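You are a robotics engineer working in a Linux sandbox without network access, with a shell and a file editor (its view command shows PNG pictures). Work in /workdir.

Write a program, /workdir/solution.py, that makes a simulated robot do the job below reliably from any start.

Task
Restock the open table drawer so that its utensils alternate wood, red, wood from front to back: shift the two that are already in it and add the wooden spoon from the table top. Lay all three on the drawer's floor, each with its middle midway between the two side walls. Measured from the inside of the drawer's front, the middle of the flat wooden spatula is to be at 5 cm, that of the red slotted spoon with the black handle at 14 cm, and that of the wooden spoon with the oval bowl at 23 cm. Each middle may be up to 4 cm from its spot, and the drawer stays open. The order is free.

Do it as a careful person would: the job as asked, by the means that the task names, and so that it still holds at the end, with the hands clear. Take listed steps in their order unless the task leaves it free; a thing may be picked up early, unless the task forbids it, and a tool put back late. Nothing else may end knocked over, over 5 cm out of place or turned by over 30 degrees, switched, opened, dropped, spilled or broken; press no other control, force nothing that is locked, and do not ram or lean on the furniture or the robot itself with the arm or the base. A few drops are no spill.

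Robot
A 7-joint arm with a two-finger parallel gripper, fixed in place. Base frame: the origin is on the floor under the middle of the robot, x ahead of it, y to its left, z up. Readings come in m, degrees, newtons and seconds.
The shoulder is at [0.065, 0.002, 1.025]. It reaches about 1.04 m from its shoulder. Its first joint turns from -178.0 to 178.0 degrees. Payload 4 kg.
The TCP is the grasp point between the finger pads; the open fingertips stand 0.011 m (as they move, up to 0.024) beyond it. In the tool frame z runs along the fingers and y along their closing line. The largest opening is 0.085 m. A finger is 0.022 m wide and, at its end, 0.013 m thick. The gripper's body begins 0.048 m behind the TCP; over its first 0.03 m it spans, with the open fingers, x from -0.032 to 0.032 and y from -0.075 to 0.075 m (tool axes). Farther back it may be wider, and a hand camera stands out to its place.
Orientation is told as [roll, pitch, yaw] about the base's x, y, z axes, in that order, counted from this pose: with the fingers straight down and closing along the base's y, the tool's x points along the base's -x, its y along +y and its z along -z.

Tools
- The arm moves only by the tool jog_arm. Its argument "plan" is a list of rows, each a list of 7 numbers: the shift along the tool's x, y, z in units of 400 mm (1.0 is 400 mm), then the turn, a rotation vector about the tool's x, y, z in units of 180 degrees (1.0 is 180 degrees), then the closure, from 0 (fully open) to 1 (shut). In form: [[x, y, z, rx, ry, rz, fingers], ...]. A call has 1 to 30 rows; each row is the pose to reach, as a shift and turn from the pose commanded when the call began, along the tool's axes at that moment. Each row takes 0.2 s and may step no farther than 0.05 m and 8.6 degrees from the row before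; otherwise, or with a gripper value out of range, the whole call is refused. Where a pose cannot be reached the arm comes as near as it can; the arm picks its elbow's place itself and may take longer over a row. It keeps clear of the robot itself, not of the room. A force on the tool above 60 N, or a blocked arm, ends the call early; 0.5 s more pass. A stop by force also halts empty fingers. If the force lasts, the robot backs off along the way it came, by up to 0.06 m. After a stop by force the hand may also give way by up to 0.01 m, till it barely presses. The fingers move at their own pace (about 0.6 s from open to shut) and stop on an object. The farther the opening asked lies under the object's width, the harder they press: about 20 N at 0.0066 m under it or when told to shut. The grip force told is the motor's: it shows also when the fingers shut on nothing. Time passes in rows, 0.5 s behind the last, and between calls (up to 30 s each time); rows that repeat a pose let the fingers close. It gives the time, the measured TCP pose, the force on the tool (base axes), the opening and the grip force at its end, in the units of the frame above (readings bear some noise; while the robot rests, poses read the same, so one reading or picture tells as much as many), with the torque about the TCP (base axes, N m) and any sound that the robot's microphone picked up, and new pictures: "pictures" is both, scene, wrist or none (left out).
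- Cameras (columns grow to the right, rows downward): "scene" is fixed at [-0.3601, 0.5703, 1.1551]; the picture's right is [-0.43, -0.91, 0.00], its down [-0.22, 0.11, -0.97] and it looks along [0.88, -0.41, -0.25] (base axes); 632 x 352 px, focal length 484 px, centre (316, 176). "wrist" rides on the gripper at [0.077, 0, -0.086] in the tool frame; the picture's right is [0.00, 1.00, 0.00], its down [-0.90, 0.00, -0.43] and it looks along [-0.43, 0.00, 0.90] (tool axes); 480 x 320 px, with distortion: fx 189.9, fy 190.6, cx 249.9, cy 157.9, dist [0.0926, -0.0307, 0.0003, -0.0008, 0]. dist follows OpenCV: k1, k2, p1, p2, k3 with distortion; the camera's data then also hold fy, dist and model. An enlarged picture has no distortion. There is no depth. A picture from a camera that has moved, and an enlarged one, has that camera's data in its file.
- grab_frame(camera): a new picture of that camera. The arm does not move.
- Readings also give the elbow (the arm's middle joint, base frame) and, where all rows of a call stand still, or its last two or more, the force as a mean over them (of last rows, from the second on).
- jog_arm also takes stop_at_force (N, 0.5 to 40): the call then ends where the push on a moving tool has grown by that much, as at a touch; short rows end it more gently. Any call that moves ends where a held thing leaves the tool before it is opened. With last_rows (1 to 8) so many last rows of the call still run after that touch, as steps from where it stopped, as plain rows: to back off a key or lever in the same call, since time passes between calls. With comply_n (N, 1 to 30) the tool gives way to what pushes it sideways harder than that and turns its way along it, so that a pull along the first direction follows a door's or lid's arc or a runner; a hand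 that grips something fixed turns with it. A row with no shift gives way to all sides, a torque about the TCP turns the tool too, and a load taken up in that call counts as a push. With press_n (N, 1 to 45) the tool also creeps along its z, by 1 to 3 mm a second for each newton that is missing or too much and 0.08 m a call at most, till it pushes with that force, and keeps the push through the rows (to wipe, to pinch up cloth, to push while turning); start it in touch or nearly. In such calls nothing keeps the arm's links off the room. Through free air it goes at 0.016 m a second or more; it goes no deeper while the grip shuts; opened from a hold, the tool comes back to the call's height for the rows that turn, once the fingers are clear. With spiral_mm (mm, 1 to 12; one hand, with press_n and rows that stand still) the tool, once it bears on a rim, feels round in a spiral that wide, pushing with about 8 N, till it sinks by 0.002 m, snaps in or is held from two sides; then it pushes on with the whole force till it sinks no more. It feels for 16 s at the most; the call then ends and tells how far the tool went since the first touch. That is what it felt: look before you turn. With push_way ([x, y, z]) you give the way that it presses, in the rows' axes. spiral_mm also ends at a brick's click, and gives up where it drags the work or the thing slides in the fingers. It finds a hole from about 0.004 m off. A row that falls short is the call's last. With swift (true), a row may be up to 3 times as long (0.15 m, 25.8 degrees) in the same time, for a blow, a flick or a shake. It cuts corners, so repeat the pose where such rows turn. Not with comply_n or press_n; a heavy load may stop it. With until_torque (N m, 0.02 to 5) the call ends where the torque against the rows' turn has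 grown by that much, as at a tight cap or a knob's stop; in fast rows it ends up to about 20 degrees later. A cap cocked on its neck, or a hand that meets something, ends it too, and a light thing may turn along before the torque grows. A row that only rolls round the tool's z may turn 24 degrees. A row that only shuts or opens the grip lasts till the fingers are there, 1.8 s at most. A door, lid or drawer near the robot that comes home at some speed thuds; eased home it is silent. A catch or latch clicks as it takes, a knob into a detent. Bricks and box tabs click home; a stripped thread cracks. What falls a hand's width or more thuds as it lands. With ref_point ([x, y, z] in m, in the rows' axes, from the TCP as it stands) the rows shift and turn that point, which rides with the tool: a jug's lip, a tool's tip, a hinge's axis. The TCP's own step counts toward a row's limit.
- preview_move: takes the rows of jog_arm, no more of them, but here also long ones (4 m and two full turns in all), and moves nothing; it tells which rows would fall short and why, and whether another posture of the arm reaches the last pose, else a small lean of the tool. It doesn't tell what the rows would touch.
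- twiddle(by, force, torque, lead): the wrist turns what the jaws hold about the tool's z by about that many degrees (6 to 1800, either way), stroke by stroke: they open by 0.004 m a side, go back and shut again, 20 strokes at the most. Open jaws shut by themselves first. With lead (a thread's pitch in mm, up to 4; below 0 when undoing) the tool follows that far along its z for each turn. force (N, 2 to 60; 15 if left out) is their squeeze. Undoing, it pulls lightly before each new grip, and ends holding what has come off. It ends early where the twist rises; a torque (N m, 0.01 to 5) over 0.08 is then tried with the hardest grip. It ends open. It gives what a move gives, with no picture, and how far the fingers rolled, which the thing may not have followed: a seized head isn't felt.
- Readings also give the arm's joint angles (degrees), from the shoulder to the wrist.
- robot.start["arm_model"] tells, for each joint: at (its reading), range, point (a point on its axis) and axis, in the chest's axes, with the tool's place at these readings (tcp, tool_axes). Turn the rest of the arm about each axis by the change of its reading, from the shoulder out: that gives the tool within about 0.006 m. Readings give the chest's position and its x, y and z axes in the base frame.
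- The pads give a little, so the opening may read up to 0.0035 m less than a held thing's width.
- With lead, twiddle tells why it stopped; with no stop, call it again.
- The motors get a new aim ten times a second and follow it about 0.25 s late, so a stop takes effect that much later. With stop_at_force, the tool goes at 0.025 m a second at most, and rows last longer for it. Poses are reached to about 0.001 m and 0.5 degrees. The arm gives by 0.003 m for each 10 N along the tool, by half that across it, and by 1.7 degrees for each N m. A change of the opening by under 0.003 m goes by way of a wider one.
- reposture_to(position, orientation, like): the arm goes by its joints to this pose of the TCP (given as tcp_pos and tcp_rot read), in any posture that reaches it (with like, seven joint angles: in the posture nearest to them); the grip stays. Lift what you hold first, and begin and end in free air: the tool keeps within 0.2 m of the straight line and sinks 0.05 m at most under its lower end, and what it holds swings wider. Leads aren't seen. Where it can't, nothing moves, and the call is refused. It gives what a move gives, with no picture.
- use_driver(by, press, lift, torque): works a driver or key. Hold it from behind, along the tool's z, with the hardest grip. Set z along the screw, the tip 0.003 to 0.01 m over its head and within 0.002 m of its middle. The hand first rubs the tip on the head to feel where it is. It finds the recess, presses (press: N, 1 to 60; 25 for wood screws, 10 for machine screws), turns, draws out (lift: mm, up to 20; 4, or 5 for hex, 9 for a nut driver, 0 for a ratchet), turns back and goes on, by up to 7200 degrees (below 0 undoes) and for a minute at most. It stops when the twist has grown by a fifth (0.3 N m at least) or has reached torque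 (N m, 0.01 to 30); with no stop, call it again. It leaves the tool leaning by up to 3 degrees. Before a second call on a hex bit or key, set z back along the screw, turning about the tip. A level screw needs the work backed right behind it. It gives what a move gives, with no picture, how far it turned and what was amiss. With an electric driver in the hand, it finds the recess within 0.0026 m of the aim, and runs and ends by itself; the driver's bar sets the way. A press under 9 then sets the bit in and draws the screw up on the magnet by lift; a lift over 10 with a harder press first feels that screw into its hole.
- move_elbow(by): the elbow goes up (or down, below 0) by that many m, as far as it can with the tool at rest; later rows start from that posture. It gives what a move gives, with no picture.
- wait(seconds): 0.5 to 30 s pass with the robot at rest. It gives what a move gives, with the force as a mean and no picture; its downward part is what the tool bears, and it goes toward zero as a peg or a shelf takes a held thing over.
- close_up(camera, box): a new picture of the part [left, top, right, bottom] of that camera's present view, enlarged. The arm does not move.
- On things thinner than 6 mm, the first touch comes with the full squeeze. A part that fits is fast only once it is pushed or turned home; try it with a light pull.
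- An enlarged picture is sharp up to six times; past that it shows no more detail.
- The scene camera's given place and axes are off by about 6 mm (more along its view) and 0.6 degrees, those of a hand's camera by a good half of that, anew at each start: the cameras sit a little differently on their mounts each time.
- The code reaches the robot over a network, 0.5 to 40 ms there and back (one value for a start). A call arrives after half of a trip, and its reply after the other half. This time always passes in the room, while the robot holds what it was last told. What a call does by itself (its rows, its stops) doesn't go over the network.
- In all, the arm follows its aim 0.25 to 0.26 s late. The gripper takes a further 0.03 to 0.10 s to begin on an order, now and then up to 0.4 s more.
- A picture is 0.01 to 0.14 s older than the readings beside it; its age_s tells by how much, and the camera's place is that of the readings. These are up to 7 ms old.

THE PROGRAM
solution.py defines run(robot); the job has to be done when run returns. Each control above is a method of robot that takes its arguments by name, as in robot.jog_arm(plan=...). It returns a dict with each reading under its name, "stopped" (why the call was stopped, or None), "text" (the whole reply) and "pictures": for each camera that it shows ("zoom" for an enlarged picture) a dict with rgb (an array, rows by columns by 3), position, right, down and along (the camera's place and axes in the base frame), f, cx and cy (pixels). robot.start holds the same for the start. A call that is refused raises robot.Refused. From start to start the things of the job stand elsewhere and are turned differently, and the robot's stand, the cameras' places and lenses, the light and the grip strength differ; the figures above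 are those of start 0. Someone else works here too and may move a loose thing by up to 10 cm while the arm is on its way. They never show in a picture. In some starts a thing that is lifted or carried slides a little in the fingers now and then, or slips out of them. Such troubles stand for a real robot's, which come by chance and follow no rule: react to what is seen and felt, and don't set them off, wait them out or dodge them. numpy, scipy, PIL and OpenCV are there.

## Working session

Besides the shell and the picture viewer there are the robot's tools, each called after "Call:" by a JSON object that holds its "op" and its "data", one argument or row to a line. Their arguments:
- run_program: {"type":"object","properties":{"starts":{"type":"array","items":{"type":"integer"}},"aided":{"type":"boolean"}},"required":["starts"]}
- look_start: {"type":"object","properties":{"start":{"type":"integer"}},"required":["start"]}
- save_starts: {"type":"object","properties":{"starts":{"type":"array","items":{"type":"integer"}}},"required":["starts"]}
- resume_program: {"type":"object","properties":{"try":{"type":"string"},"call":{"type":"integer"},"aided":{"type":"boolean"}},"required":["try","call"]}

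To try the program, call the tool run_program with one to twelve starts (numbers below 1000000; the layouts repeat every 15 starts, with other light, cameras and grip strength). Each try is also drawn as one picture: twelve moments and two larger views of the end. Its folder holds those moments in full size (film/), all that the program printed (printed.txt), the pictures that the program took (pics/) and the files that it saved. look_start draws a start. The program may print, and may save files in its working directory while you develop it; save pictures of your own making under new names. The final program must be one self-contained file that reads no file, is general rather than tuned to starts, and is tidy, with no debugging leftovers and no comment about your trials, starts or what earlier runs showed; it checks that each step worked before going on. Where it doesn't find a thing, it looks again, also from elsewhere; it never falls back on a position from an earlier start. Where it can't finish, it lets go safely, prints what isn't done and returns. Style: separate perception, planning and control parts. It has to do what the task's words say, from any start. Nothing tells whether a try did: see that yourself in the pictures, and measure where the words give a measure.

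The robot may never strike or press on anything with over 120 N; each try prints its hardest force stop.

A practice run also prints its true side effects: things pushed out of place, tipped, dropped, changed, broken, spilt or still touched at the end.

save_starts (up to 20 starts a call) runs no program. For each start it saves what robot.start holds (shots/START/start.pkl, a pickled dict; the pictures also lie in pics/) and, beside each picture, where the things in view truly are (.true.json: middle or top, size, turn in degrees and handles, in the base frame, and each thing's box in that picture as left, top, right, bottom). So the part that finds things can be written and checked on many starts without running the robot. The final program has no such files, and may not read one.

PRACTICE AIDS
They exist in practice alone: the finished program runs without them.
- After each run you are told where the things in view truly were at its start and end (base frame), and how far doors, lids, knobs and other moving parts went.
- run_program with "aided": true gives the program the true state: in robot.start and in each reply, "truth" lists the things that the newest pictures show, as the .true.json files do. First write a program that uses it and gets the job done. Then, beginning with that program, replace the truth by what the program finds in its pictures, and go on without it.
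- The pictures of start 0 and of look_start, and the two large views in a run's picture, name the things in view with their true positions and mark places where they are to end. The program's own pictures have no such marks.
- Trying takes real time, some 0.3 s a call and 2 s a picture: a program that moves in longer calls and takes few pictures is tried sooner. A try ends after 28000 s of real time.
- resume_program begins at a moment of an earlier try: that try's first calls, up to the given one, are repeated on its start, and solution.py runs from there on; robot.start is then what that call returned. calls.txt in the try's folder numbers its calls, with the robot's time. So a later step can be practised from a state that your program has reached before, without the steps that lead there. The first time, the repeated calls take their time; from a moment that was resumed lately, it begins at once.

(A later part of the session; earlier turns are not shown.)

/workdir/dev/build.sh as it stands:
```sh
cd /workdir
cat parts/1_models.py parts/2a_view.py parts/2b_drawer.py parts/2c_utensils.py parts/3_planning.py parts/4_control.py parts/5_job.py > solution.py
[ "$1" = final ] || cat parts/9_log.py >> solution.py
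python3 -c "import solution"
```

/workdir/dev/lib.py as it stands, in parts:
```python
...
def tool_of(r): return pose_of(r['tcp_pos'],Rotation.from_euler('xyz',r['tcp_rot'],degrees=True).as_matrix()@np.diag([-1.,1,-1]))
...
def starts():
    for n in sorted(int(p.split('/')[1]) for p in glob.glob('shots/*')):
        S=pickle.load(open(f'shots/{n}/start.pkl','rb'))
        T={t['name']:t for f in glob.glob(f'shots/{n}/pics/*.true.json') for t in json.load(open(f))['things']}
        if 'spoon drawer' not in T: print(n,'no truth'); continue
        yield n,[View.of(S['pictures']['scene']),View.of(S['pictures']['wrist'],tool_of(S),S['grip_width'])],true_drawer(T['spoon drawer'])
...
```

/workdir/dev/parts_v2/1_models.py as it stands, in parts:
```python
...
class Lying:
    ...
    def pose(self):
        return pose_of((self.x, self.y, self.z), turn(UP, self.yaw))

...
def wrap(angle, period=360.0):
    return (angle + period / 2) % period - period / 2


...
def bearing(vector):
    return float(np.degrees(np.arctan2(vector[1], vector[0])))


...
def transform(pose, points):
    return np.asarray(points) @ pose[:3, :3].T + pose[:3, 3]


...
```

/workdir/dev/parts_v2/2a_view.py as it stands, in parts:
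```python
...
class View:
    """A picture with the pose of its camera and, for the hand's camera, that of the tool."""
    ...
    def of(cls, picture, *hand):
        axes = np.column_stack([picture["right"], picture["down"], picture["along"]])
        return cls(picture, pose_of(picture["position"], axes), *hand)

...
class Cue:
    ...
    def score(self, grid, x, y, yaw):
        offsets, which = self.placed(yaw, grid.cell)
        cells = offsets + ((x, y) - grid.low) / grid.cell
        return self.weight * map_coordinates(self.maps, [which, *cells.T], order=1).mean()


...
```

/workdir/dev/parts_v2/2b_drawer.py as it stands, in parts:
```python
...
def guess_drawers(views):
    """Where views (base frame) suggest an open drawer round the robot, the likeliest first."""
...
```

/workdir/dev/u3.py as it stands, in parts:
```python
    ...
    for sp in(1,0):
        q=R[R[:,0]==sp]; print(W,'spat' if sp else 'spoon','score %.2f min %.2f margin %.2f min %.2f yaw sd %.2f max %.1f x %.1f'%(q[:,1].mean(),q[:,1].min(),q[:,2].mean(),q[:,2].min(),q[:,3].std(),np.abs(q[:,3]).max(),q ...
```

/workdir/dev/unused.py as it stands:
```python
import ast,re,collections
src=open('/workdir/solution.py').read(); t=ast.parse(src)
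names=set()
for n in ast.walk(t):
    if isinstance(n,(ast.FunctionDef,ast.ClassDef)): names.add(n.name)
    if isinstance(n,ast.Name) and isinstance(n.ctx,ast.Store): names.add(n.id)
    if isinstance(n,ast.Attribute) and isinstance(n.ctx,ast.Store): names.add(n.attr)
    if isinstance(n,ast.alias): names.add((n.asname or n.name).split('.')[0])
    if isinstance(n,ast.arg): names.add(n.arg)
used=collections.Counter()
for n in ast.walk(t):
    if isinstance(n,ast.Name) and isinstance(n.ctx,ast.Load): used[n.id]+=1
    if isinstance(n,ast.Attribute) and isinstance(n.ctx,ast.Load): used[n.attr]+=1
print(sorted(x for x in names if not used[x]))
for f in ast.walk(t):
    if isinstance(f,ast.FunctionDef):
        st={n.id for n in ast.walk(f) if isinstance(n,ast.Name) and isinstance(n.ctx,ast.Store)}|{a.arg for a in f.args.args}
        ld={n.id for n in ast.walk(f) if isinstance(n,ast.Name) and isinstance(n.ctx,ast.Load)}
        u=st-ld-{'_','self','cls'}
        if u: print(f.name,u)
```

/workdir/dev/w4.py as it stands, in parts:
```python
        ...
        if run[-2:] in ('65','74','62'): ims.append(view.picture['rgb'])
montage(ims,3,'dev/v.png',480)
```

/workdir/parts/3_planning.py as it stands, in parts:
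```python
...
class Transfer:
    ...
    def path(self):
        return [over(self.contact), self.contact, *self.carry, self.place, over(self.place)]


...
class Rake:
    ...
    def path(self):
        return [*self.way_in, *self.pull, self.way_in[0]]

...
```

Call:
{"op": "run_program", "data": {
  "starts": [127,128,131,132],
  "aided": true
}}

```text
start 127: the program ran to its end; ended at 350 s after 165 calls; force stops 0; side effects: none; picture: runs/023_start127/film.png
truly, at the start (base frame, m): wooden spatula middle [0.552, 0.276, 0.759], turned -135.0 degrees; spoon drawer top [0.6, 0.228, 0.754], turned -135.0 degrees; slotted spoon middle [0.602, 0.177, 0.765], turned -145.0 degrees; wooden spoon middle [0.599, -0.142, 0.919], turned -135.0 degrees
truly, at the end (base frame, m): wooden spatula middle [0.497, 0.328, 0.759], turned -135.0 degrees; spoon drawer top [0.6, 0.228, 0.754], turned -135.0 degrees; slotted spoon middle [0.555, 0.269, 0.765], turned -134.0 degrees; wooden spoon middle [0.62, 0.205, 0.761], turned -134.0 degrees; second table drawer middle [0.558, 0.27, 0.782], slid to 0.33 (shut 0.0, open 0.33)
truly, parts that move: second table drawer slides from 0 (shut) to 330 (open) mm: 330 at the start, 330 to 330 on the way, 330 at the end; third table drawer slides from 0 (shut) to 330 (open) mm: 0 at the start, 0 to 0 on the way, 0 at the end
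DROP wooden spoon [ 0.278 -0.01   0.931]
Looking again: dropped on purpose
Looking again: the wooden spoon isn't where it was
Done. Distances from the spots: wooden spatula 0.7 cm, red slotted spoon 0.1 cm, wooden spoon 0.2 cm.

start 128: the program ran to its end; ended at 455 s after 202 calls; force stops 0; side effects: none; picture: runs/023_start128/film.png
truly, at the start (base frame, m): wooden spatula middle [0.587, 0.311, 0.759], turned -135.0 degrees; spoon drawer top [0.635, 0.263, 0.754], turned -135.0 degrees; slotted spoon middle [0.713, 0.207, 0.765], turned -145.0 degrees; wooden spoon middle [0.634, -0.107, 0.919], turned -135.0 degrees
truly, at the end (base frame, m): wooden spatula middle [0.529, 0.364, 0.759], turned -136.0 degrees; spoon drawer top [0.635, 0.263, 0.754], turned -135.0 degrees; slotted spoon middle [0.588, 0.304, 0.765], turned -134.0 degrees; wooden spoon middle [0.663, 0.239, 0.758], turned -134.0 degrees; second table drawer middle [0.593, 0.305, 0.782], slid to 0.33 (shut 0.0, open 0.33)
truly, parts that move: second table drawer slides from 0 (shut) to 330 (open) mm: 330 at the start, 330 to 330 on the way, 330 at the end; third table drawer slides from 0 (shut) to 330 (open) mm: 0 at the start, 0 to 0 on the way, 0 at the end
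Looking again: the wooden spatula isn't where it was
Looking again: stopped in row 4: the held thing left the tool; the commanded pose is now the measured one
Looking again: stopped in row 8: the held thing left the tool; the commanded pose is now the measured one
DROP wooden spoon [ 0.264 -0.01   0.925]
Looking again: dropped on purpose
Looking again: stopped in row 7: the held thing left the tool; the commanded pose is now the measured one
Done. Distances from the spots: wooden spatula 0.6 cm, red slotted spoon 0.2 cm, wooden spoon 0.9 cm.

start 131: the program ran to its end; ended at 343 s after 140 calls; force stops 0; side effects: none; picture: runs/023_start131/film.png
truly, at the start (base frame, m): wooden spatula middle [0.587, 0.241, 0.759], turned -135.0 degrees; spoon drawer top [0.635, 0.192, 0.754], turned -135.0 degrees; slotted spoon middle [0.689, 0.151, 0.765], turned 23.0 degrees; wooden spoon middle [0.634, -0.178, 0.919], turned -135.0 degrees; worn chopping board middle [0.634, -0.178, 0.906], turned -138.0 degrees; non-slip mat middle [0.74, -0.12, 0.901], turned -130.0 degrees; second table drawer middle [0.593, 0.234, 0.782], slid to 0.33 (shut 0.0, open 0.33)
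truly, at the end (base frame, m): wooden spatula middle [0.534, 0.294, 0.759], turned -135.0 degrees; spoon drawer top [0.635, 0.192, 0.754], turned -135.0 degrees; slotted spoon middle [0.596, 0.24, 0.765], turned 46.0 degrees; wooden spoon middle [0.655, 0.175, 0.761], turned -134.0 degrees; second table drawer middle [0.593, 0.234, 0.782], slid to 0.33 (shut 0.0, open 0.33)
truly, parts that move: second table drawer slides from 0 (shut) to 330 (open) mm: 330 at the start, 329.9 to 330 on the way, 330 at the end; third table drawer slides from 0 (shut) to 330 (open) mm: 0 at the start, 0 to 0 on the way, 0 at the end
DROP wooden spoon [ 0.27  -0.01   0.928]
Looking again: dropped on purpose
Done. Distances from the spots: wooden spatula 0.9 cm, red slotted spoon 0.8 cm, wooden spoon 0.5 cm.

start 132: the program ran to its end; ended at 434 s after 175 calls; force stops 0; side effects: none; picture: runs/023_start132/film.png
truly, at the start (base frame, m): wooden spatula middle [0.395, 0.435, 0.759], turned -90.0 degrees; spoon drawer top [0.463, 0.435, 0.754], turned -90.0 degrees; slotted spoon middle [0.54, 0.416, 0.765], turned -91.0 degrees; wooden spoon middle [0.724, 0.173, 0.919], turned -90.0 degrees
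truly, at the end (base frame, m): wooden spatula middle [0.318, 0.433, 0.759], turned -90.0 degrees; spoon drawer top [0.463, 0.435, 0.754], turned -90.0 degrees; slotted spoon middle [0.401, 0.435, 0.765], turned -90.0 degrees; wooden spoon middle [0.49, 0.43, 0.758], turned -90.0 degrees; second table drawer middle [0.404, 0.435, 0.782], slid to 0.33 (shut 0.0, open 0.33)
truly, parts that move: second table drawer slides from 0 (shut) to 330 (open) mm: 330 at the start, 330 to 330 on the way, 330 at the end; third table drawer slides from 0 (shut) to 330 (open) mm: 0 at the start, 0 to 0 on the way, 0 at the end
Looking again: stopped in row 5: the held thing left the tool; the commanded pose is now the measured one
Looking again: the wooden spatula isn't where it was
DROP wooden spoon [ 0.256 -0.01   0.923]
Looking again: dropped on purpose
Done. Distances from the spots: wooden spatula 0.6 cm, red slotted spoon 0.4 cm, wooden spoon 0.3 cm.
```

```bash
cd /workdir && sh dev/build.sh final && cmp solution.py dev/final_v3.py && echo restored
```

```text
restored
```

```bash
cd /workdir && python3 - <<'EOF'
import glob,cv2,numpy as np
ims=[]
for r in ('023_start131','023_start128','023_start132'):
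    f=sorted(glob.glob(f'runs/{r}/pics/*_zoom.png'))[-1]; im=cv2.imread(f); im=cv2.resize(im,(int(im.shape[1]*420/im.shape[0]),420)); cv2.putText(im,r,(5,20),0,.6,(255,255,255),2); ims.append(im)
cv2.imwrite('dev/v.png',np.hstack(ims)); print(np.hstack(ims).shape)
EOF
grep -E "find_in_drawer|find_on_table|^do |SETBACK" runs/023_start132/dbg.txt | cut -c1-200 | tail -9
```

```text
(420, 1890, 3)
276 find_on_table  -> <den spoon 0.459 -0.261 -89.7 z0.911>c0.87/0.90 (2.2s)
280 find_on_table  -> <den spoon 0.459 -0.263 -89.7 z0.911>c0.88/1.00 (2.5s)
do Transfer <den spoon 0.459 -0.263 -89.7 z0.911> g[[0.087, 0.0, -0.996], [0.457, -0.273, 0.937]] p[[0.342, 0.0, -0.94], [0.218, -0.01, 0.786]]
do SETBACK dropped on purpose [0.9, 0.0, 0.4] 0.0248
333 find_in_drawer  -> [<n spatula 0.056 -0.001 -90.0 z0.754>c0.69/1.00, <ted spoon 0.138 0.002 -90.6 z0.754>c0.77/1.00, <den spoon 0.245 0.009 -100.5 z0.754>c0.59/1.00] (4.7s)
do Rake <den spoon 0.245 0.009 -100.5 z0.754> o0.055 [[0.574, -0.0, -0.819], [0.272, -0.001, 0.776]] [[0.342, -0.0, -0.94], [0.217, -0.001, 0.776]]
382 find_in_drawer  -> [<n spatula 0.056 -0.001 -90.1 z0.754>c0.70/1.00, <ted spoon 0.138 0.002 -90.4 z0.754>c0.77/1.00, <den spoon 0.206 0.012 -90.3 z0.754>c0.55/1.00] (5.3s)
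do Transfer <den spoon 0.206 0.012 -90.3 z0.754> g[[0.087, -0.0, -0.996], [0.205, 0.002, 0.78]] p[[0.342, 0.0, -0.94], [0.218, -0.01, 0.786]]
426 find_in_drawer  -> [<n spatula 0.056 0.000 -90.0 z0.754>c0.69/1.00, <ted spoon 0.138 0.003 -90.4 z0.754>c0.76/1.00, <den spoon 0.227 -0.002 -90.8 z0.754>c0.59/1.00] (6.6s)
```

View /workdir/dev/v.png

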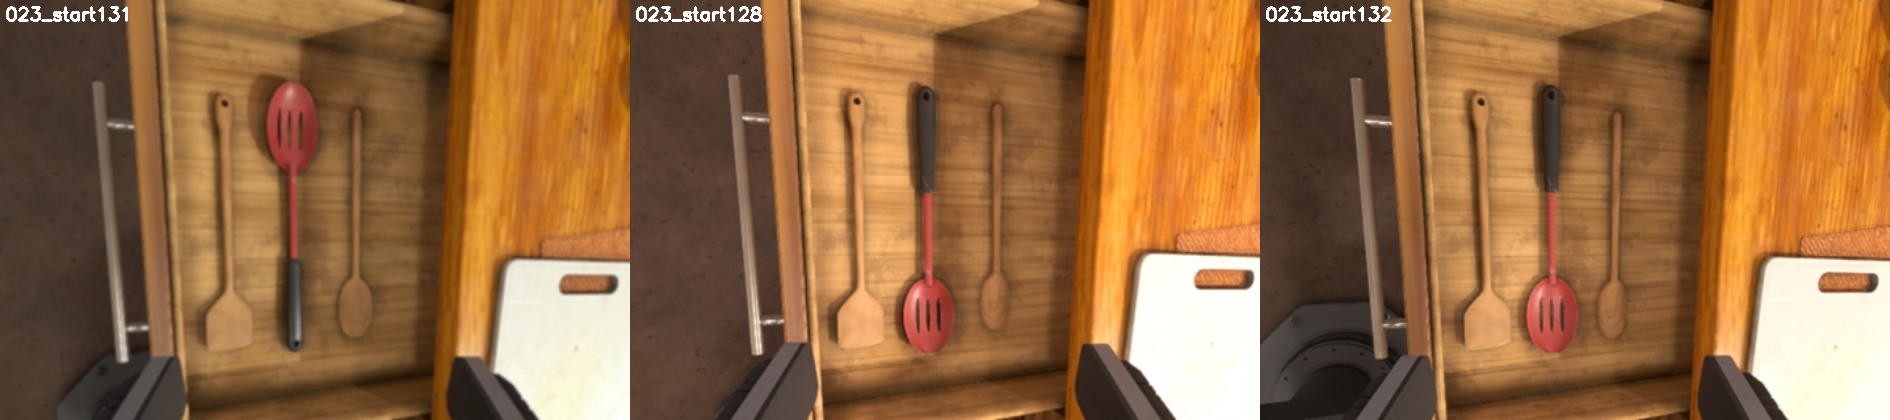

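```bash
cd /workdir && python3 dev/unused.py; awk 'length>120' solution.py | wc -l; grep -nE "open\(|pickle|truth|start [0-9]|trial|TODO|dbg" solution.py; md5sum solution.py
cat > dev/score.py <<'EOF'
# paste-free check: distance of each utensil from its spot, from "truly, at the end" lines on stdin
import sys,re,numpy as np
for line in sys.stdin:
    n,*v=line.split(); v=list(map(float,v)); top=np.array(v[:2]); a=np.radians(v[2]+90); ax=np.array([np.cos(a),np.sin(a)])
    print(n,[round(100*float(np.linalg.norm(np.array(v[3+2*i:5+2*i])-(top+(s-.2)*ax))),1) for i,s in enumerate((.05,.14,.23))])
EOF
```

```text
['_', '__init__', 'run']
0
1254:    def drawer_is_open(self):
1479:            if not self.eyes.drawer_is_open():
e9cfe1636cf0237da7a208d9d1bc9517  solution.py
```

Call:
{"op": "run_program", "data": {
  "starts": [135,136,137,138,139,140,141,142,143,144,145,146]
}}

```text
start 135: the program ran to its end; ended at 350 s after 120 calls; force stops 0; side effects: none; picture: runs/024_start135/film.png
truly, at the start (base frame, m): wooden spatula middle [0.396, 0.304, 0.759], turned -45.0 degrees; spoon drawer top [0.444, 0.352, 0.754], turned -45.0 degrees; slotted spoon middle [0.536, 0.439, 0.765], turned -70.0 degrees; wooden spoon middle [0.814, 0.352, 0.919], turned -45.0 degrees
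truly, at the end (base frame, m): wooden spatula middle [0.342, 0.249, 0.759], turned -45.0 degrees; spoon drawer top [0.444, 0.352, 0.754], turned -45.0 degrees; slotted spoon middle [0.396, 0.308, 0.765], turned -45.0 degrees; wooden spoon middle [0.461, 0.371, 0.761], turned -46.0 degrees; second table drawer middle [0.402, 0.31, 0.782], slid to 0.33 (shut 0.0, open 0.33)
truly, parts that move: second table drawer slides from 0 (shut) to 330 (open) mm: 330 at the start, 330 to 330 on the way, 330 at the end; third table drawer slides from 0 (shut) to 330 (open) mm: 0 at the start, 0 to 0 on the way, 0 at the end
Done. Distances from the spots: wooden spatula 0.5 cm, red slotted spoon 0.7 cm, wooden spoon 0.4 cm.

start 136: the program ran to its end; ended at 131 s after 32 calls; force stops 0; side effects: none; picture: runs/024_start136/film.png
truly, at the start (base frame, m): wooden spatula middle [0.587, 0.241, 0.759], turned -135.0 degrees; spoon drawer top [0.635, 0.192, 0.754], turned -135.0 degrees; slotted spoon middle [0.682, 0.143, 0.765], turned -143.0 degrees; wooden spoon middle [0.634, -0.178, 0.919], turned -135.0 degrees; worn chopping board middle [0.634, -0.178, 0.906], turned -138.0 degrees; non-slip mat middle [0.74, -0.12, 0.901], turned -130.0 degrees; third table drawer middle [0.42, -0.406, 0.782], slid to 0.0 (shut 0.0, open 0.33)
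truly, at the end (base frame, m): wooden spatula middle [0.587, 0.241, 0.759], turned -135.0 degrees; spoon drawer top [0.635, 0.192, 0.754], turned -135.0 degrees; slotted spoon middle [0.682, 0.143, 0.765], turned -143.0 degrees; wooden spoon middle [0.634, -0.178, 0.919], turned -135.0 degrees; tortilla press lever middle [0.438, -0.722, 1.17], turned to 112.0 degrees (shut -1.0, open 112.0); masa ball middle [0.55, -0.61, 0.924]; masa ball middle [0.511, -0.648, 0.924]; clay side plate middle [0.53, -0.629, 0.913], turned -135.0 degrees; third table drawer middle [0.42, -0.406, 0.782], slid to 0.0 (shut 0.0, open 0.33); tortilla press middle [0.282, -0.877, 0.967], turned -135.0 degrees; worn chopping board middle [0.634, -0.178, 0.906], turned -138.0 degrees
truly, parts that move: third table drawer slides from 0 (shut) to 330 (open) mm: 0 at the start, 0 to 0 on the way, 0 at the end; tortilla press lever turns from -1 (shut) to 112 (open) degrees: 112 at the start, 112 to 112 on the way, 112 at the end; kitchen scale tare button slides from 0 (shut) to 2 (open) mm: -0 at the start, -0 to -0 on the way, -0 at the end
Not done: the drawer wasn't found.

start 137: the program ran to its end; ended at 401 s after 150 calls; force stops 0; side effects: none; picture: runs/024_start137/film.png
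truly, at the start (base frame, m): wooden spatula middle [0.445, 0.311, 0.759], turned -135.0 degrees; spoon drawer top [0.494, 0.263, 0.754], turned -135.0 degrees; slotted spoon middle [0.567, 0.194, 0.765], turned 14.0 degrees; wooden spoon middle [0.493, -0.107, 0.919], turned -135.0 degrees; worn chopping board middle [0.493, -0.107, 0.906], turned -138.0 degrees; non-slip mat middle [0.598, -0.049, 0.901], turned -130.0 degrees
truly, at the end (base frame, m): wooden spatula middle [0.386, 0.37, 0.759], turned -138.0 degrees; spoon drawer top [0.494, 0.263, 0.754], turned -135.0 degrees; slotted spoon middle [0.452, 0.313, 0.765], turned 45.0 degrees; wooden spoon middle [0.516, 0.251, 0.761], turned -135.0 degrees; second table drawer middle [0.452, 0.305, 0.782], slid to 0.33 (shut 0.0, open 0.33)
truly, parts that move: second table drawer slides from 0 (shut) to 330 (open) mm: 330 at the start, 330 to 330 on the way, 330 at the end; third table drawer slides from 0 (shut) to 330 (open) mm: 0 at the start, 0 to 0 on the way, 0 at the end
Looking again: the wooden spatula isn't where it was
Looking again: stopped in row 6: the held thing left the tool; the commanded pose is now the measured one
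Looking again: stopped in row 5: the held thing left the tool; the commanded pose is now the measured one
Done. Distances from the spots: wooden spatula 0.1 cm, red slotted spoon 0.6 cm, wooden spoon 0.8 cm.

start 138: the program ran to its end; ended at 310 s after 119 calls; force stops 0; side effects: none; picture: runs/024_start138/film.png
truly, at the start (base frame, m): wooden spatula middle [0.395, 0.535, 0.759], turned -90.0 degrees; spoon drawer top [0.463, 0.535, 0.754], turned -90.0 degrees; slotted spoon middle [0.55, 0.551, 0.765], turned -105.0 degrees; wooden spoon middle [0.724, 0.273, 0.919], turned -90.0 degrees
truly, at the end (base frame, m): wooden spatula middle [0.315, 0.536, 0.759], turned -90.0 degrees; spoon drawer top [0.463, 0.535, 0.754], turned -90.0 degrees; slotted spoon middle [0.4, 0.531, 0.765], turned -89.0 degrees; wooden spoon middle [0.487, 0.534, 0.761], turned -90.0 degrees; second table drawer middle [0.404, 0.535, 0.782], slid to 0.33 (shut 0.0, open 0.33)
truly, parts that move: second table drawer slides from 0 (shut) to 330 (open) mm: 330 at the start, 330 to 330 on the way, 330 at the end; third table drawer slides from 0 (shut) to 330 (open) mm: 0 at the start, 0 to 0 on the way, 0 at the end
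Looking again: the wooden spoon isn't where it was
Done. Distances from the spots: wooden spatula 0.6 cm, red slotted spoon 0.2 cm, wooden spoon 0.3 cm.

start 139: the program ran to its end; ended at 350 s after 132 calls; force stops 0; side effects: none; picture: runs/024_start139/film.png
truly, at the start (base frame, m): wooden spatula middle [0.685, -0.245, 0.759], turned 180.0 degrees; spoon drawer top [0.685, -0.313, 0.754], turned 180.0 degrees; slotted spoon middle [0.672, -0.378, 0.765], turned -166.0 degrees; wooden spoon middle [0.423, -0.574, 0.919], turned 180.0 degrees
truly, at the end (base frame, m): wooden spatula middle [0.682, -0.168, 0.759], turned 180.0 degrees; spoon drawer top [0.685, -0.313, 0.754], turned 180.0 degrees; slotted spoon middle [0.684, -0.251, 0.765], turned 180.0 degrees; wooden spoon middle [0.681, -0.34, 0.761], turned 180.0 degrees; second table drawer middle [0.685, -0.254, 0.782], slid to 0.33 (shut 0.0, open 0.33)
truly, parts that move: second table drawer slides from 0 (shut) to 330 (open) mm: 330 at the start, 330 to 330 on the way, 330 at the end; third table drawer slides from 0 (shut) to 330 (open) mm: 0 at the start, 0 to 0 on the way, 0 at the end
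Looking again: the wooden spatula isn't where it was
Done. Distances from the spots: wooden spatula 0.7 cm, red slotted spoon 0.2 cm, wooden spoon 0.3 cm.

start 140: the program ran to its end; ended at 253 s after 98 calls; force stops 0; side effects: none; picture: runs/024_start140/film.png
truly, at the start (base frame, m): wooden spatula middle [0.293, 0.545, 0.759], turned -72.0 degrees; spoon drawer top [0.363, 0.535, 0.754], turned -90.0 degrees; slotted spoon middle [0.465, 0.516, 0.765], turned -76.0 degrees; wooden spoon middle [0.624, 0.273, 0.919], turned -90.0 degrees; second table drawer middle [0.304, 0.535, 0.782], slid to 0.33 (shut 0.0, open 0.33)
truly, at the end (base frame, m): wooden spatula middle [0.219, 0.535, 0.759], turned -90.0 degrees; spoon drawer top [0.363, 0.535, 0.754], turned -90.0 degrees; slotted spoon middle [0.302, 0.533, 0.765], turned -91.0 degrees; wooden spoon middle [0.392, 0.537, 0.761], turned -90.0 degrees; second table drawer middle [0.304, 0.535, 0.782], slid to 0.33 (shut 0.0, open 0.33)
truly, parts that move: second table drawer slides from 0 (shut) to 330 (open) mm: 330 at the start, 330 to 330 on the way, 330 at the end; third table drawer slides from 0 (shut) to 330 (open) mm: 0 at the start, 0 to 0 on the way, 0 at the end
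Done. Distances from the spots: wooden spatula 0.8 cm, red slotted spoon 0.2 cm, wooden spoon 0.4 cm.

start 141: the program ran to its end; ended at 252 s after 104 calls; force stops 0; side effects: none; picture: runs/024_start141/film.png
truly, at the start (base frame, m): wooden spatula middle [0.195, 0.585, 0.759], turned -90.0 degrees; spoon drawer top [0.263, 0.585, 0.754], turned -90.0 degrees; slotted spoon middle [0.359, 0.597, 0.765], turned 93.0 degrees; wooden spoon middle [0.524, 0.323, 0.919], turned -90.0 degrees; second table drawer middle [0.204, 0.585, 0.782], slid to 0.33 (shut 0.0, open 0.33)
truly, at the end (base frame, m): wooden spatula middle [0.119, 0.583, 0.759], turned -90.0 degrees; spoon drawer top [0.263, 0.585, 0.754], turned -90.0 degrees; slotted spoon middle [0.202, 0.589, 0.765], turned 90.0 degrees; wooden spoon middle [0.292, 0.583, 0.761], turned -89.0 degrees; second table drawer middle [0.204, 0.585, 0.782], slid to 0.33 (shut 0.0, open 0.33)
truly, parts that move: second table drawer slides from 0 (shut) to 330 (open) mm: 330 at the start, 330 to 330 on the way, 330 at the end; third table drawer slides from 0 (shut) to 330 (open) mm: 0 at the start, 0 to 0 on the way, 0 at the end
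Done. Distances from the spots: wooden spatula 0.6 cm, red slotted spoon 0.4 cm, wooden spoon 0.1 cm.

start 142: the program ran to its end; ended at 259 s after 98 calls; force stops 0; side effects: none; picture: runs/024_start142/film.png
truly, at the start (base frame, m): wooden spatula middle [0.551, 0.276, 0.759], turned -135.0 degrees; spoon drawer top [0.6, 0.228, 0.754], turned -135.0 degrees; slotted spoon middle [0.602, 0.178, 0.765], turned -145.0 degrees; wooden spoon middle [0.599, -0.142, 0.919], turned -135.0 degrees; worn chopping board middle [0.599, -0.142, 0.906], turned -138.0 degrees; non-slip mat middle [0.704, -0.085, 0.901], turned -130.0 degrees
truly, at the end (base frame, m): wooden spatula middle [0.497, 0.328, 0.759], turned -135.0 degrees; spoon drawer top [0.6, 0.228, 0.754], turned -135.0 degrees; slotted spoon middle [0.553, 0.27, 0.765], turned -134.0 degrees; wooden spoon middle [0.616, 0.21, 0.761], turned -134.0 degrees; second table drawer middle [0.558, 0.27, 0.782], slid to 0.33 (shut 0.0, open 0.33)
truly, parts that move: second table drawer slides from 0 (shut) to 330 (open) mm: 330 at the start, 330 to 330 on the way, 330 at the end; third table drawer slides from 0 (shut) to 330 (open) mm: 0 at the start, 0 to 0 on the way, 0 at the end
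Done. Distances from the spots: wooden spatula 0.7 cm, red slotted spoon 0.3 cm, wooden spoon 0.5 cm.

start 143: the program ran to its end; ended at 340 s after 134 calls; force stops 0; side effects: none; picture: runs/024_start143/film.png
truly, at the start (base frame, m): wooden spatula middle [0.587, 0.311, 0.759], turned -135.0 degrees; spoon drawer top [0.635, 0.263, 0.754], turned -135.0 degrees; slotted spoon middle [0.713, 0.207, 0.765], turned -145.0 degrees; wooden spoon middle [0.634, -0.107, 0.919], turned -135.0 degrees; worn chopping board middle [0.634, -0.107, 0.906], turned -138.0 degrees; third table drawer middle [0.42, -0.335, 0.782], slid to 0.0 (shut 0.0, open 0.33); non-slip mat middle [0.74, -0.049, 0.901], turned -130.0 degrees; masa ball middle [0.55, -0.539, 0.924]
truly, at the end (base frame, m): wooden spatula middle [0.533, 0.362, 0.759], turned -135.0 degrees; spoon drawer top [0.635, 0.263, 0.754], turned -135.0 degrees; slotted spoon middle [0.588, 0.304, 0.765], turned -134.0 degrees; wooden spoon middle [0.657, 0.248, 0.761], turned -134.0 degrees; second table drawer middle [0.593, 0.305, 0.782], slid to 0.33 (shut 0.0, open 0.33)
truly, parts that move: third table drawer slides from 0 (shut) to 330 (open) mm: 0 at the start, 0 to 0 on the way, 0 at the end; second table drawer slides from 0 (shut) to 330 (open) mm: 330 at the start, 330 to 330 on the way, 330 at the end
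Looking again: stopped in row 5: the held thing left the tool; the commanded pose is now the measured one
Looking again: stopped in row 8: the held thing left the tool; the commanded pose is now the measured one
Done. Distances from the spots: wooden spatula 0.9 cm, red slotted spoon 0.2 cm, wooden spoon 0.6 cm.

start 144: the program ran to its end; ended at 269 s after 99 calls; force stops 0; side effects: none; picture: runs/024_start144/film.png
truly, at the start (base frame, m): wooden spatula middle [0.395, 0.435, 0.759], turned -90.0 degrees; spoon drawer top [0.463, 0.435, 0.754], turned -90.0 degrees; slotted spoon middle [0.57, 0.458, 0.765], turned 113.0 degrees; wooden spoon middle [0.724, 0.173, 0.919], turned -90.0 degrees
truly, at the end (base frame, m): wooden spatula middle [0.314, 0.434, 0.759], turned -90.0 degrees; spoon drawer top [0.463, 0.435, 0.754], turned -90.0 degrees; slotted spoon middle [0.399, 0.434, 0.765], turned 90.0 degrees; wooden spoon middle [0.488, 0.435, 0.761], turned -90.0 degrees; second table drawer middle [0.404, 0.435, 0.782], slid to 0.33 (shut 0.0, open 0.33)
truly, parts that move: second table drawer slides from 0 (shut) to 330 (open) mm: 330 at the start, 330 to 330 on the way, 330 at the end; third table drawer slides from 0 (shut) to 330 (open) mm: 0 at the start, 0 to 0 on the way, 0 at the end
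Done. Distances from the spots: wooden spatula 0.3 cm, red slotted spoon 0.2 cm, wooden spoon 0.2 cm.

start 145: the program ran to its end; ended at 336 s after 121 calls; force stops 0; side effects: none; picture: runs/024_start145/film.png
truly, at the start (base frame, m): wooden spatula middle [0.495, 0.235, 0.759], turned -90.0 degrees; spoon drawer top [0.563, 0.235, 0.754], turned -90.0 degrees; slotted spoon middle [0.646, 0.258, 0.765], turned 63.0 degrees; wooden spoon middle [0.824, -0.027, 0.919], turned -90.0 degrees; second table drawer middle [0.504, 0.235, 0.782], slid to 0.33 (shut 0.0, open 0.33)
truly, at the end (base frame, m): wooden spatula middle [0.418, 0.238, 0.759], turned -91.0 degrees; spoon drawer top [0.563, 0.235, 0.754], turned -90.0 degrees; slotted spoon middle [0.499, 0.241, 0.765], turned 90.0 degrees; wooden spoon middle [0.588, 0.235, 0.761], turned -90.0 degrees; second table drawer middle [0.504, 0.235, 0.782], slid to 0.33 (shut 0.0, open 0.33)
truly, parts that move: second table drawer slides from 0 (shut) to 330 (open) mm: 330 at the start, 330 to 330 on the way, 330 at the end; third table drawer slides from 0 (shut) to 330 (open) mm: 0 at the start, 0 to 0 on the way, 0 at the end
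Done. Distances from the spots: wooden spatula 0.7 cm, red slotted spoon 0.5 cm, wooden spoon 0.3 cm.

start 146: the program ran to its end; ended at 269 s after 97 calls; force stops 0; side effects: none; picture: runs/024_start146/film.png
truly, at the start (base frame, m): wooden spatula middle [0.587, 0.241, 0.759], turned -135.0 degrees; spoon drawer top [0.635, 0.192, 0.754], turned -135.0 degrees; slotted spoon middle [0.689, 0.151, 0.765], turned 23.0 degrees; wooden spoon middle [0.634, -0.178, 0.919], turned -135.0 degrees; worn chopping board middle [0.634, -0.178, 0.906], turned -138.0 degrees; non-slip mat middle [0.74, -0.12, 0.901], turned -130.0 degrees; third table drawer middle [0.42, -0.406, 0.782], slid to 0.0 (shut 0.0, open 0.33)
truly, at the end (base frame, m): wooden spatula middle [0.533, 0.295, 0.759], turned -136.0 degrees; spoon drawer top [0.635, 0.192, 0.754], turned -135.0 degrees; slotted spoon middle [0.592, 0.236, 0.765], turned 45.0 degrees; wooden spoon middle [0.652, 0.172, 0.761], turned -135.0 degrees; second table drawer middle [0.593, 0.234, 0.782], slid to 0.33 (shut 0.0, open 0.33)
truly, parts that move: third table drawer slides from 0 (shut) to 330 (open) mm: 0 at the start, 0 to 0 on the way, 0 at the end; second table drawer slides from 0 (shut) to 330 (open) mm: 330 at the start, 330 to 330 on the way, 330 at the end
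Done. Distances from the spots: wooden spatula 0.8 cm, red slotted spoon 0.2 cm, wooden spoon 0.3 cm.
```

```bash
cd /workdir && ls runs/024_start136/pics | tr '\n' ' '; cat runs/024_start136/calls.txt | awk '{printf "%s | ", $0}'; python3 - <<'EOF'
import glob,cv2,numpy as np
fs=sorted(glob.glob('runs/024_start136/pics/*.png')); ims=[]
for f in fs:
    im=cv2.resize(cv2.imread(f),(400,266)); cv2.putText(im,f.split('/')[-1],(5,20),0,.6,(255,255,0),2); ims.append(im)
while len(ims)%3: ims.append(ims[0]*0)
cv2.imwrite('dev/v.png',np.vstack([np.hstack(ims[i:i+3]) for i in range(0,len(ims),3)]))
EOF
cat dev/lib.py | head -50
```

```text
000_scene.json 000_scene.png 000_wrist.json 000_wrist.png 005_wrist.json 005_wrist.png 010_wrist.json 010_wrist.png 015_wrist.json 015_wrist.png 020_wrist.json 020_wrist.png 025_wrist.json 025_wrist.png 030_wrist.json 030_wrist.png 035_wrist.json 035_wrist.png 040_wrist.json 040_wrist.png 1 18.6 s reposture_to | 2 18.7 s preview_move | 3 19.6 s jog_arm | 4 19.6 s grab_frame | 5 40.1 s reposture_to | 6 40.1 s preview_move | 7 41.0 s jog_arm | 8 41.0 s grab_frame | 9 61.7 s reposture_to | 10 61.8 s preview_move | 11 62.7 s jog_arm | 12 62.7 s grab_frame | 13 80.7 s reposture_to | 14 80.7 s preview_move | 15 81.6 s jog_arm | 16 81.6 s grab_frame | 17 92.4 s reposture_to | 18 92.5 s preview_move | 19 93.4 s jog_arm | 20 93.4 s grab_frame | 21 101.7 s reposture_to | 22 101.7 s preview_move | 23 102.7 s jog_arm | 24 102.7 s grab_frame | 25 115.3 s reposture_to | 26 115.3 s preview_move | 27 116.2 s jog_arm | 28 116.2 s grab_frame | 29 130.4 s reposture_to | 30 130.4 s preview_move | 31 131.3 s jog_arm | 32 131.3 s grab_frame | import pickle,glob,json,time,sys,os
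for _p in ['1_models','2a_view','2b_drawer','2c_utensils','3_planning']:
    if os.path.exists(f'parts/{_p}.py'): exec(compile(open(f'parts/{_p}.py').read(),_p,'exec'))
def tool_of(r): return pose_of(r['tcp_pos'],Rotation.from_euler('xyz',r['tcp_rot'],degrees=True).as_matrix()@np.diag([-1.,1,-1]))
def true_drawer(t):
    yaw=t['yaw']+90
    return pose_of(np.array([*t['top'][:2],0])-.2*heading(yaw),turn(UP,yaw))
def starts():
    for n in sorted(int(p.split('/')[1]) for p in glob.glob('shots/*')):
        S=pickle.load(open(f'shots/{n}/start.pkl','rb'))
        T={t['name']:t for f in glob.glob(f'shots/{n}/pics/*.true.json') for t in json.load(open(f))['things']}
        if 'spoon drawer' not in T: print(n,'no truth'); continue
        yield n,[View.of(S['pictures']['scene']),View.of(S['pictures']['wrist'],tool_of(S),S['grip_width'])],true_drawer(T['spoon drawer'])
def logs(pat='runs/00[4-7]*/log.pkl'):
    for r in sorted(glob.glob(pat)):
        yield r.split('/')[1],pickle.load(open(r,'rb'))
def view_of(e): return View.of(e['pic']) if e['tag']=='start_scene' else View.of(e['pic'],e['tool'],e['w'])
TN={'wooden spatula':SPATULA,'slotted spoon':SLOTTED,'wooden spoon':SPOON}
def true_items(e):
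    out={}
    for n,k in TN.items():
        if n in e['truth']:
            t=e['truth'][n]; c=transform(np.linalg.inv(e['drawer']),t['centre'])
            out[k]=Lying(k,c[0],c[1],wrap(t['yaw']-bearing(e['drawer'][:3,0])),FLOOR_Z if c[2]<.85 else TABLE_Z[1]+BOARD)
    return out
KN={k.name:k for k in KINDS}
def unplain(v):
        if 'view' in v: return View(**v['view'])
        if 'lying' in v: return Lying(KN[v['lying'][0]],*v['lying'][1:])
        if 'kind' in v: return KN[v['kind']]
        if 'drawer' in v: return Drawer(*v['drawer'])
    if isinstance(v,list): return [unplain(x) for x in v]
    return v
def log2(run): return [{k:unplain(v) for k,v in e.items()} for e in pickle.load(open(f'runs/{run}/log2.pkl','rb'))]
def montage(ims,cols,name,w=None):
    w=w or max(i.shape[1] for i in ims); ims=[cv2.resize(i,(w,int(i.shape[0]*w/i.shape[1])),interpolation=cv2.INTER_AREA) for i in ims]
    h=max(i.shape[0] for i in ims); out=np.zeros((-(-len(ims)//cols)*h,cols*w,3),np.uint8)
    for k,i in enumerate(ims): out[k//cols*h:k//cols*h+i.shape[0],k%cols*w:k%cols*w+w]=i
    cv2.imwrite(name,out[...,::-1])
def draw(view,items,cols=((0,255,0),(0,255,255),(255,0,255),(0,0,255)),im=None):
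    im=np.ascontiguousarray(view.picture['rgb']).copy() if im is None else im
    for it,c in zip(items,itertools.cycle(cols)):
        for p in view.project(transform(it.pose,it.kind.rim))[::2]: cv2.circle(im,(int(p[0]),int(p[1])),1,c,-1)
    return im
```

View /workdir/dev/v.png

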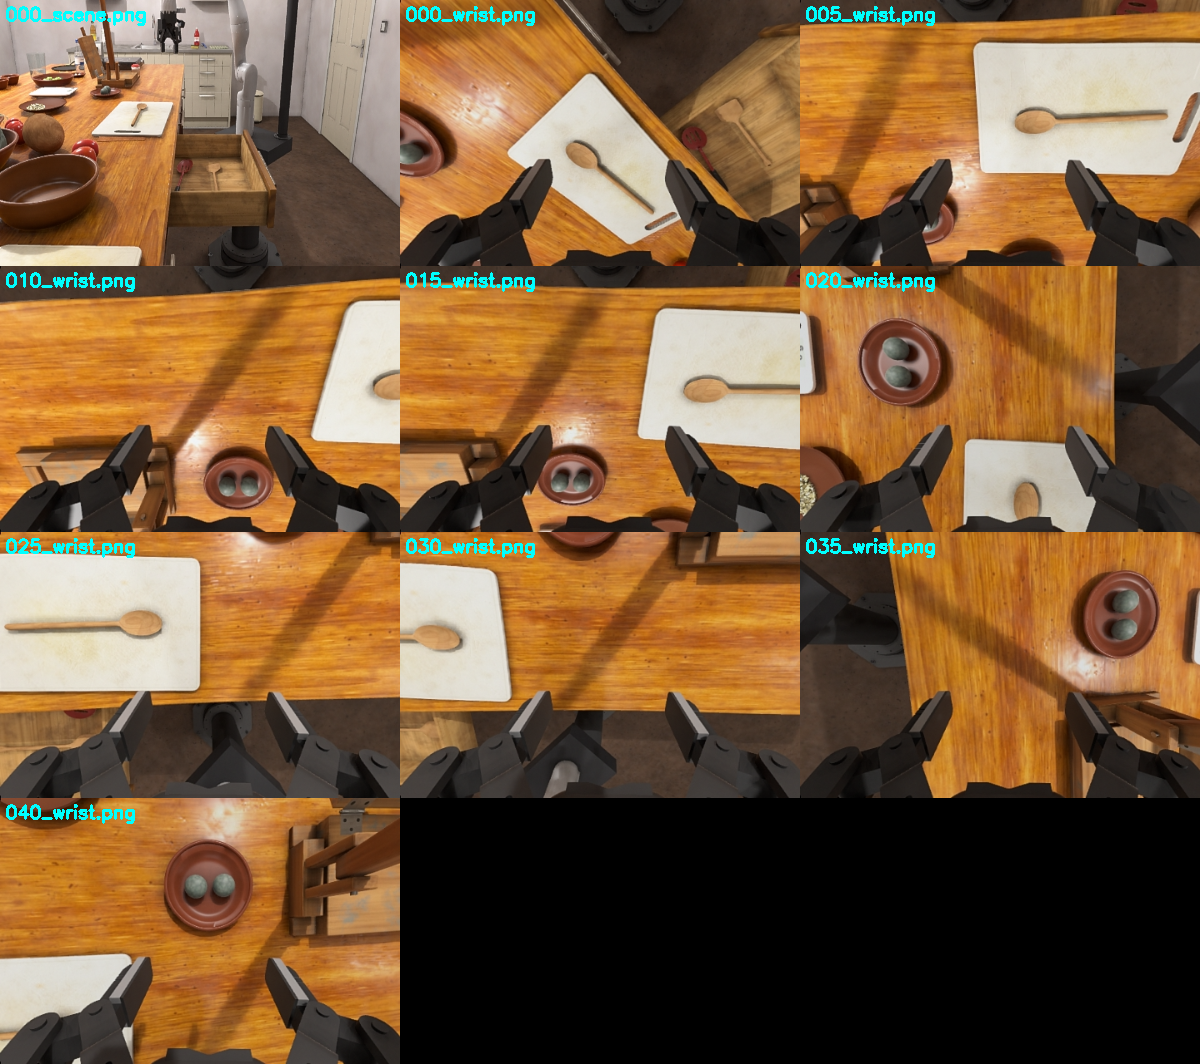

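Call:
{"op": "save_starts", "data": {
  "starts": [136]
}}

```text
shots/136: start.pkl, pics/000_scene.true.json, pics/000_wrist.true.json
```

Call:
{"op": "save_starts", "data": {
  "starts": [200,201,202,203,204,205,206,207,208,209,210,211,212,213,214,215,216,217,218,219]
}}

```text
shots/200: start.pkl, pics/000_scene.true.json, pics/000_wrist.true.json
shots/201: start.pkl, pics/000_scene.true.json, pics/000_wrist.true.json
shots/202: start.pkl, pics/000_scene.true.json, pics/000_wrist.true.json
shots/203: start.pkl, pics/000_scene.true.json, pics/000_wrist.true.json
shots/204: start.pkl, pics/000_scene.true.json, pics/000_wrist.true.json
shots/205: start.pkl, pics/000_scene.true.json, pics/000_wrist.true.json
shots/206: start.pkl, pics/000_scene.true.json, pics/000_wrist.true.json
shots/207: start.pkl, pics/000_scene.true.json, pics/000_wrist.true.json
shots/208: start.pkl, pics/000_scene.true.json, pics/000_wrist.true.json
shots/209: start.pkl, pics/000_scene.true.json, pics/000_wrist.true.json
shots/210: start.pkl, pics/000_scene.true.json, pics/000_wrist.true.json
shots/211: start.pkl, pics/000_scene.true.json, pics/000_wrist.true.json
shots/212: start.pkl, pics/000_scene.true.json, pics/000_wrist.true.json
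shots/213: start.pkl, pics/000_scene.true.json, pics/000_wrist.true.json
shots/214: start.pkl, pics/000_scene.true.json, pics/000_wrist.true.json
shots/215: start.pkl, pics/000_scene.true.json, pics/000_wrist.true.json
shots/216: start.pkl, pics/000_scene.true.json, pics/000_wrist.true.json
shots/217: start.pkl, pics/000_scene.true.json, pics/000_wrist.true.json
shots/218: start.pkl, pics/000_scene.true.json, pics/000_wrist.true.json
shots/219: start.pkl, pics/000_scene.true.json, pics/000_wrist.true.json
```

```bash
cd /workdir && ls shots | sort -n | tr '\n' ' '; ls -d runs/*/pics/000_scene.png | wc -l; cat runs/024_start136/pics/000_wrist.json | head -c 700; echo; cat dev/c3.py | head -30
```

```text
0 1 2 3 4 5 6 7 8 9 10 11 12 13 14 30 31 32 33 34 35 36 37 38 39 40 41 42 43 44 45 46 47 48 49 136 200 201 202 203 204 205 206 207 208 209 210 211 212 213 214 215 216 217 218 219 102
{"position": [0.3524, -0.1938, 1.2219], "right": [-0.0002, 1.0, 0.0004], "down": [0.903, 0.0001, 0.4296], "along": [0.4296, 0.0005, -0.903], "f": 189.9, "cx": 249.9, "cy": 157.9, "fy": 190.6, "dist": [0.0926, -0.0307, 0.0003, -0.0008, 0], "model": "radial", "age_s": 0.015}
from lib import *
# mean profiles across each edge, each run stacked
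side=.237
E={'sideR':((.15,-side,RIM_Z),(0,-1,0),.1),'sideL':((.15,side,RIM_Z),(0,1,0),.1),'panel':((PANEL_X,-.03,PANEL_Z[1]),(-1,0,0),.08),'frontin':((0,-.03,RIM_Z),(1,0,0),.08),
 'tlow':((.285,-.05,.864),(-1,0,0),.1),'ttop':((.285,-.05,.9),(-1,0,0),.1),'flR':((.15,-.225,FLOOR_Z),(0,1,0),.1),'flL':((.15,.225,FLOOR_Z),(0,-1,0),.1),'flF':((0,-.05,FLOOR_Z),(1,0,0),.1)}
rows=[]
for tag in('front','side'):
  row=[]
  for name,(c,n,h) in E.items():
    col=[]
    for r,L in logs():
        e=[e for e in L if e['tag']==tag][0]; v=view_of(e).seen_from(e['drawer'])
        n=np.array(n,float); d=np.cross(UP,n)
        P=np.array(c)+np.linspace(-h,h,40)[:,None,None]*d+np.arange(-.025,.0251,.00025)[None,:,None]*n
        im=sample(v.colours,v.project(P)).mean(0)*v.sees(P).all(0)[:,None]
        col.append(np.repeat(im[None],24,0))
    im=np.uint8(np.vstack(col)).copy(); im[::3,100]=(0,255,255); im[:,:2]=255; cv2.putText(im,name,(5,15),0,.5,(0,255,0),1); row.append(im)
  rows.append(np.hstack(row))
cv2.imwrite('dev/v.png',np.vstack(rows)[...,::-1])
```

```bash
cd /workdir && cat > dev/g0.py <<'EOF'
exec(open('dev/lib.py').read())
def pic(base):
    d=json.load(open(base+'.json')); d['rgb']=cv2.imread(base+'.png')[...,::-1].copy(); return d
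TR={n:d for n,_,d in starts() if n<15}
S0=pickle.load(open('shots/0/start.pkl','rb')); MOUNT=np.linalg.inv(tool_of(S0))@View.of(S0['pictures']['wrist']).camera
def wrist_view(base):
    p=pic(base); return View.of(p,View.of(p).camera@np.linalg.inv(MOUNT),.085)
SRC={}
for f in sorted(glob.glob('runs/*/pics/000_scene.png')+glob.glob('shots/*/pics/000_scene.png')):
    d=f.split('/')[1]; n=int(d.split('start')[-1])
    if os.path.exists(f.replace('scene','wrist')) and d[:3] not in ('017','018','019','020'): SRC[n]=os.path.dirname(f)
def first(n): return [View.of(pic(SRC[n]+'/000_scene')),wrist_view(SRC[n]+'/000_wrist')]
def off(pose,n):
    t=TR[n%15]; return np.linalg.norm(transform(pose,(.15,0,0))-transform(t,(.15,0,0))),abs(wrap(bearing(pose[:3,0])-bearing(t[:3,0])))
def good(pose,n): d,a=off(pose,n); return d<.06 and a<8
EOF
cat > dev/g1.py <<'EOF'
exec(open('dev/g0.py').read())
k=int(sys.argv[1]); keep={}
bm=best_matches
def best_matches(cues,grid,*a,**kw): keep['c']=cues; keep['g']=grid; return bm(cues,grid,*a,**kw)
for n in sorted(SRC)[k::2]:
    G=guess_drawers(first(n)); parts=[[c.score(keep['g'],*g.pose[:2,3],bearing(g.pose[:3,0])) for c in keep['c']] for g in G]
    ok=[good(g.pose,n) for g in G]; r=ok.index(True) if any(ok) else -1; f=ok.index(False)
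    print(n,n%15,'rank',r,'margin %.2f'%((sum(parts[r]) if r>=0 else 0)-sum(parts[f])),np.round(parts[r],2),np.round(parts[f],2),flush=True)
EOF
time (python3 dev/g1.py 0 > dev/a.txt & python3 dev/g1.py 1 > dev/b.txt; wait); cat dev/a.txt dev/b.txt | wc -l; cat dev/a.txt dev/b.txt | sort -k6,6g | head -14; cat dev/a.txt dev/b.txt | awk '{print $6}' | sort -g | awk '{a[NR]=$1} END{print a[int(NR/4)],a[int(NR/2)],a[NR]}'
```

```text
134
5 5 rank 2 margin -0.23 [ 0.44  0.08  0.47  0.86  0.36 -0.12] [ 0.36  0.01  0.67  0.64  0.68 -0.04]
93 3 rank 0 margin -0.21 [ 0.47  0.18  0.26  0.85  0.3  -0.1 ] [ 0.17  0.01  0.63  0.87  0.53 -0.06]
204 9 rank 1 margin -0.12 [0.28 0.   0.56 0.45 0.25 0.04] [ 0.18  0.36  0.07  1.05  0.19 -0.13]
136 1 rank 2 margin -0.08 [0.45 0.04 0.16 0.87 0.42 0.04] [0.29 0.19 0.44 0.55 0.53 0.07]
16 1 rank 1 margin 0.00 [ 0.43  0.2   0.07  1.05  0.43 -0.07] [ 0.15  0.18  0.48  0.81  0.55 -0.06]
201 6 rank 1 margin 0.00 [0.19 0.16 0.55 0.74 0.38 0.03] [0.2  0.28 0.19 0.93 0.37 0.09]
110 5 rank 0 margin 0.13 [ 0.38  0.08  0.46  0.8   0.37 -0.01] [ 0.18  0.19  0.28  0.89  0.43 -0.02]
65 5 rank 1 margin 0.13 [ 0.45  0.19  0.69  0.89  0.47 -0.1 ] [ 0.36  0.    0.84  0.69  0.68 -0.12]
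135 0 rank 0 margin 0.19 [ 0.3   0.38  0.51  1.28  0.48 -0.12] [ 0.14  0.34  0.53  1.23  0.55 -0.14]
144 9 rank 0 margin 0.19 [0.5  0.35 0.25 1.06 0.32 0.02] [ 0.72  0.19  0.04  1.21  0.23 -0.09]
96 6 rank 0 margin 0.20 [0.59 0.3  0.48 1.18 0.36 0.03] [ 0.84  0.15  0.05  1.43  0.3  -0.04]
116 11 rank 0 margin 0.21 [ 0.25  0.12  0.48  0.89  0.42 -0.01] [ 0.23  0.27  0.26  0.96  0.4  -0.17]
118 13 rank 0 margin 0.21 [ 0.5   0.26  0.57  0.74  0.48 -0.15] [ 0.2   0.44  0.15  1.22  0.3  -0.12]
46 1 rank 0 margin 0.26 [0.1  0.07 0.48 1.09 0.41 0.1 ] [ 0.19  0.17  0.49  0.68  0.52 -0.06]
0.55 0.83 1.53
real	2m15.262s
user	4m21.301s
sys	0m3.639s
```

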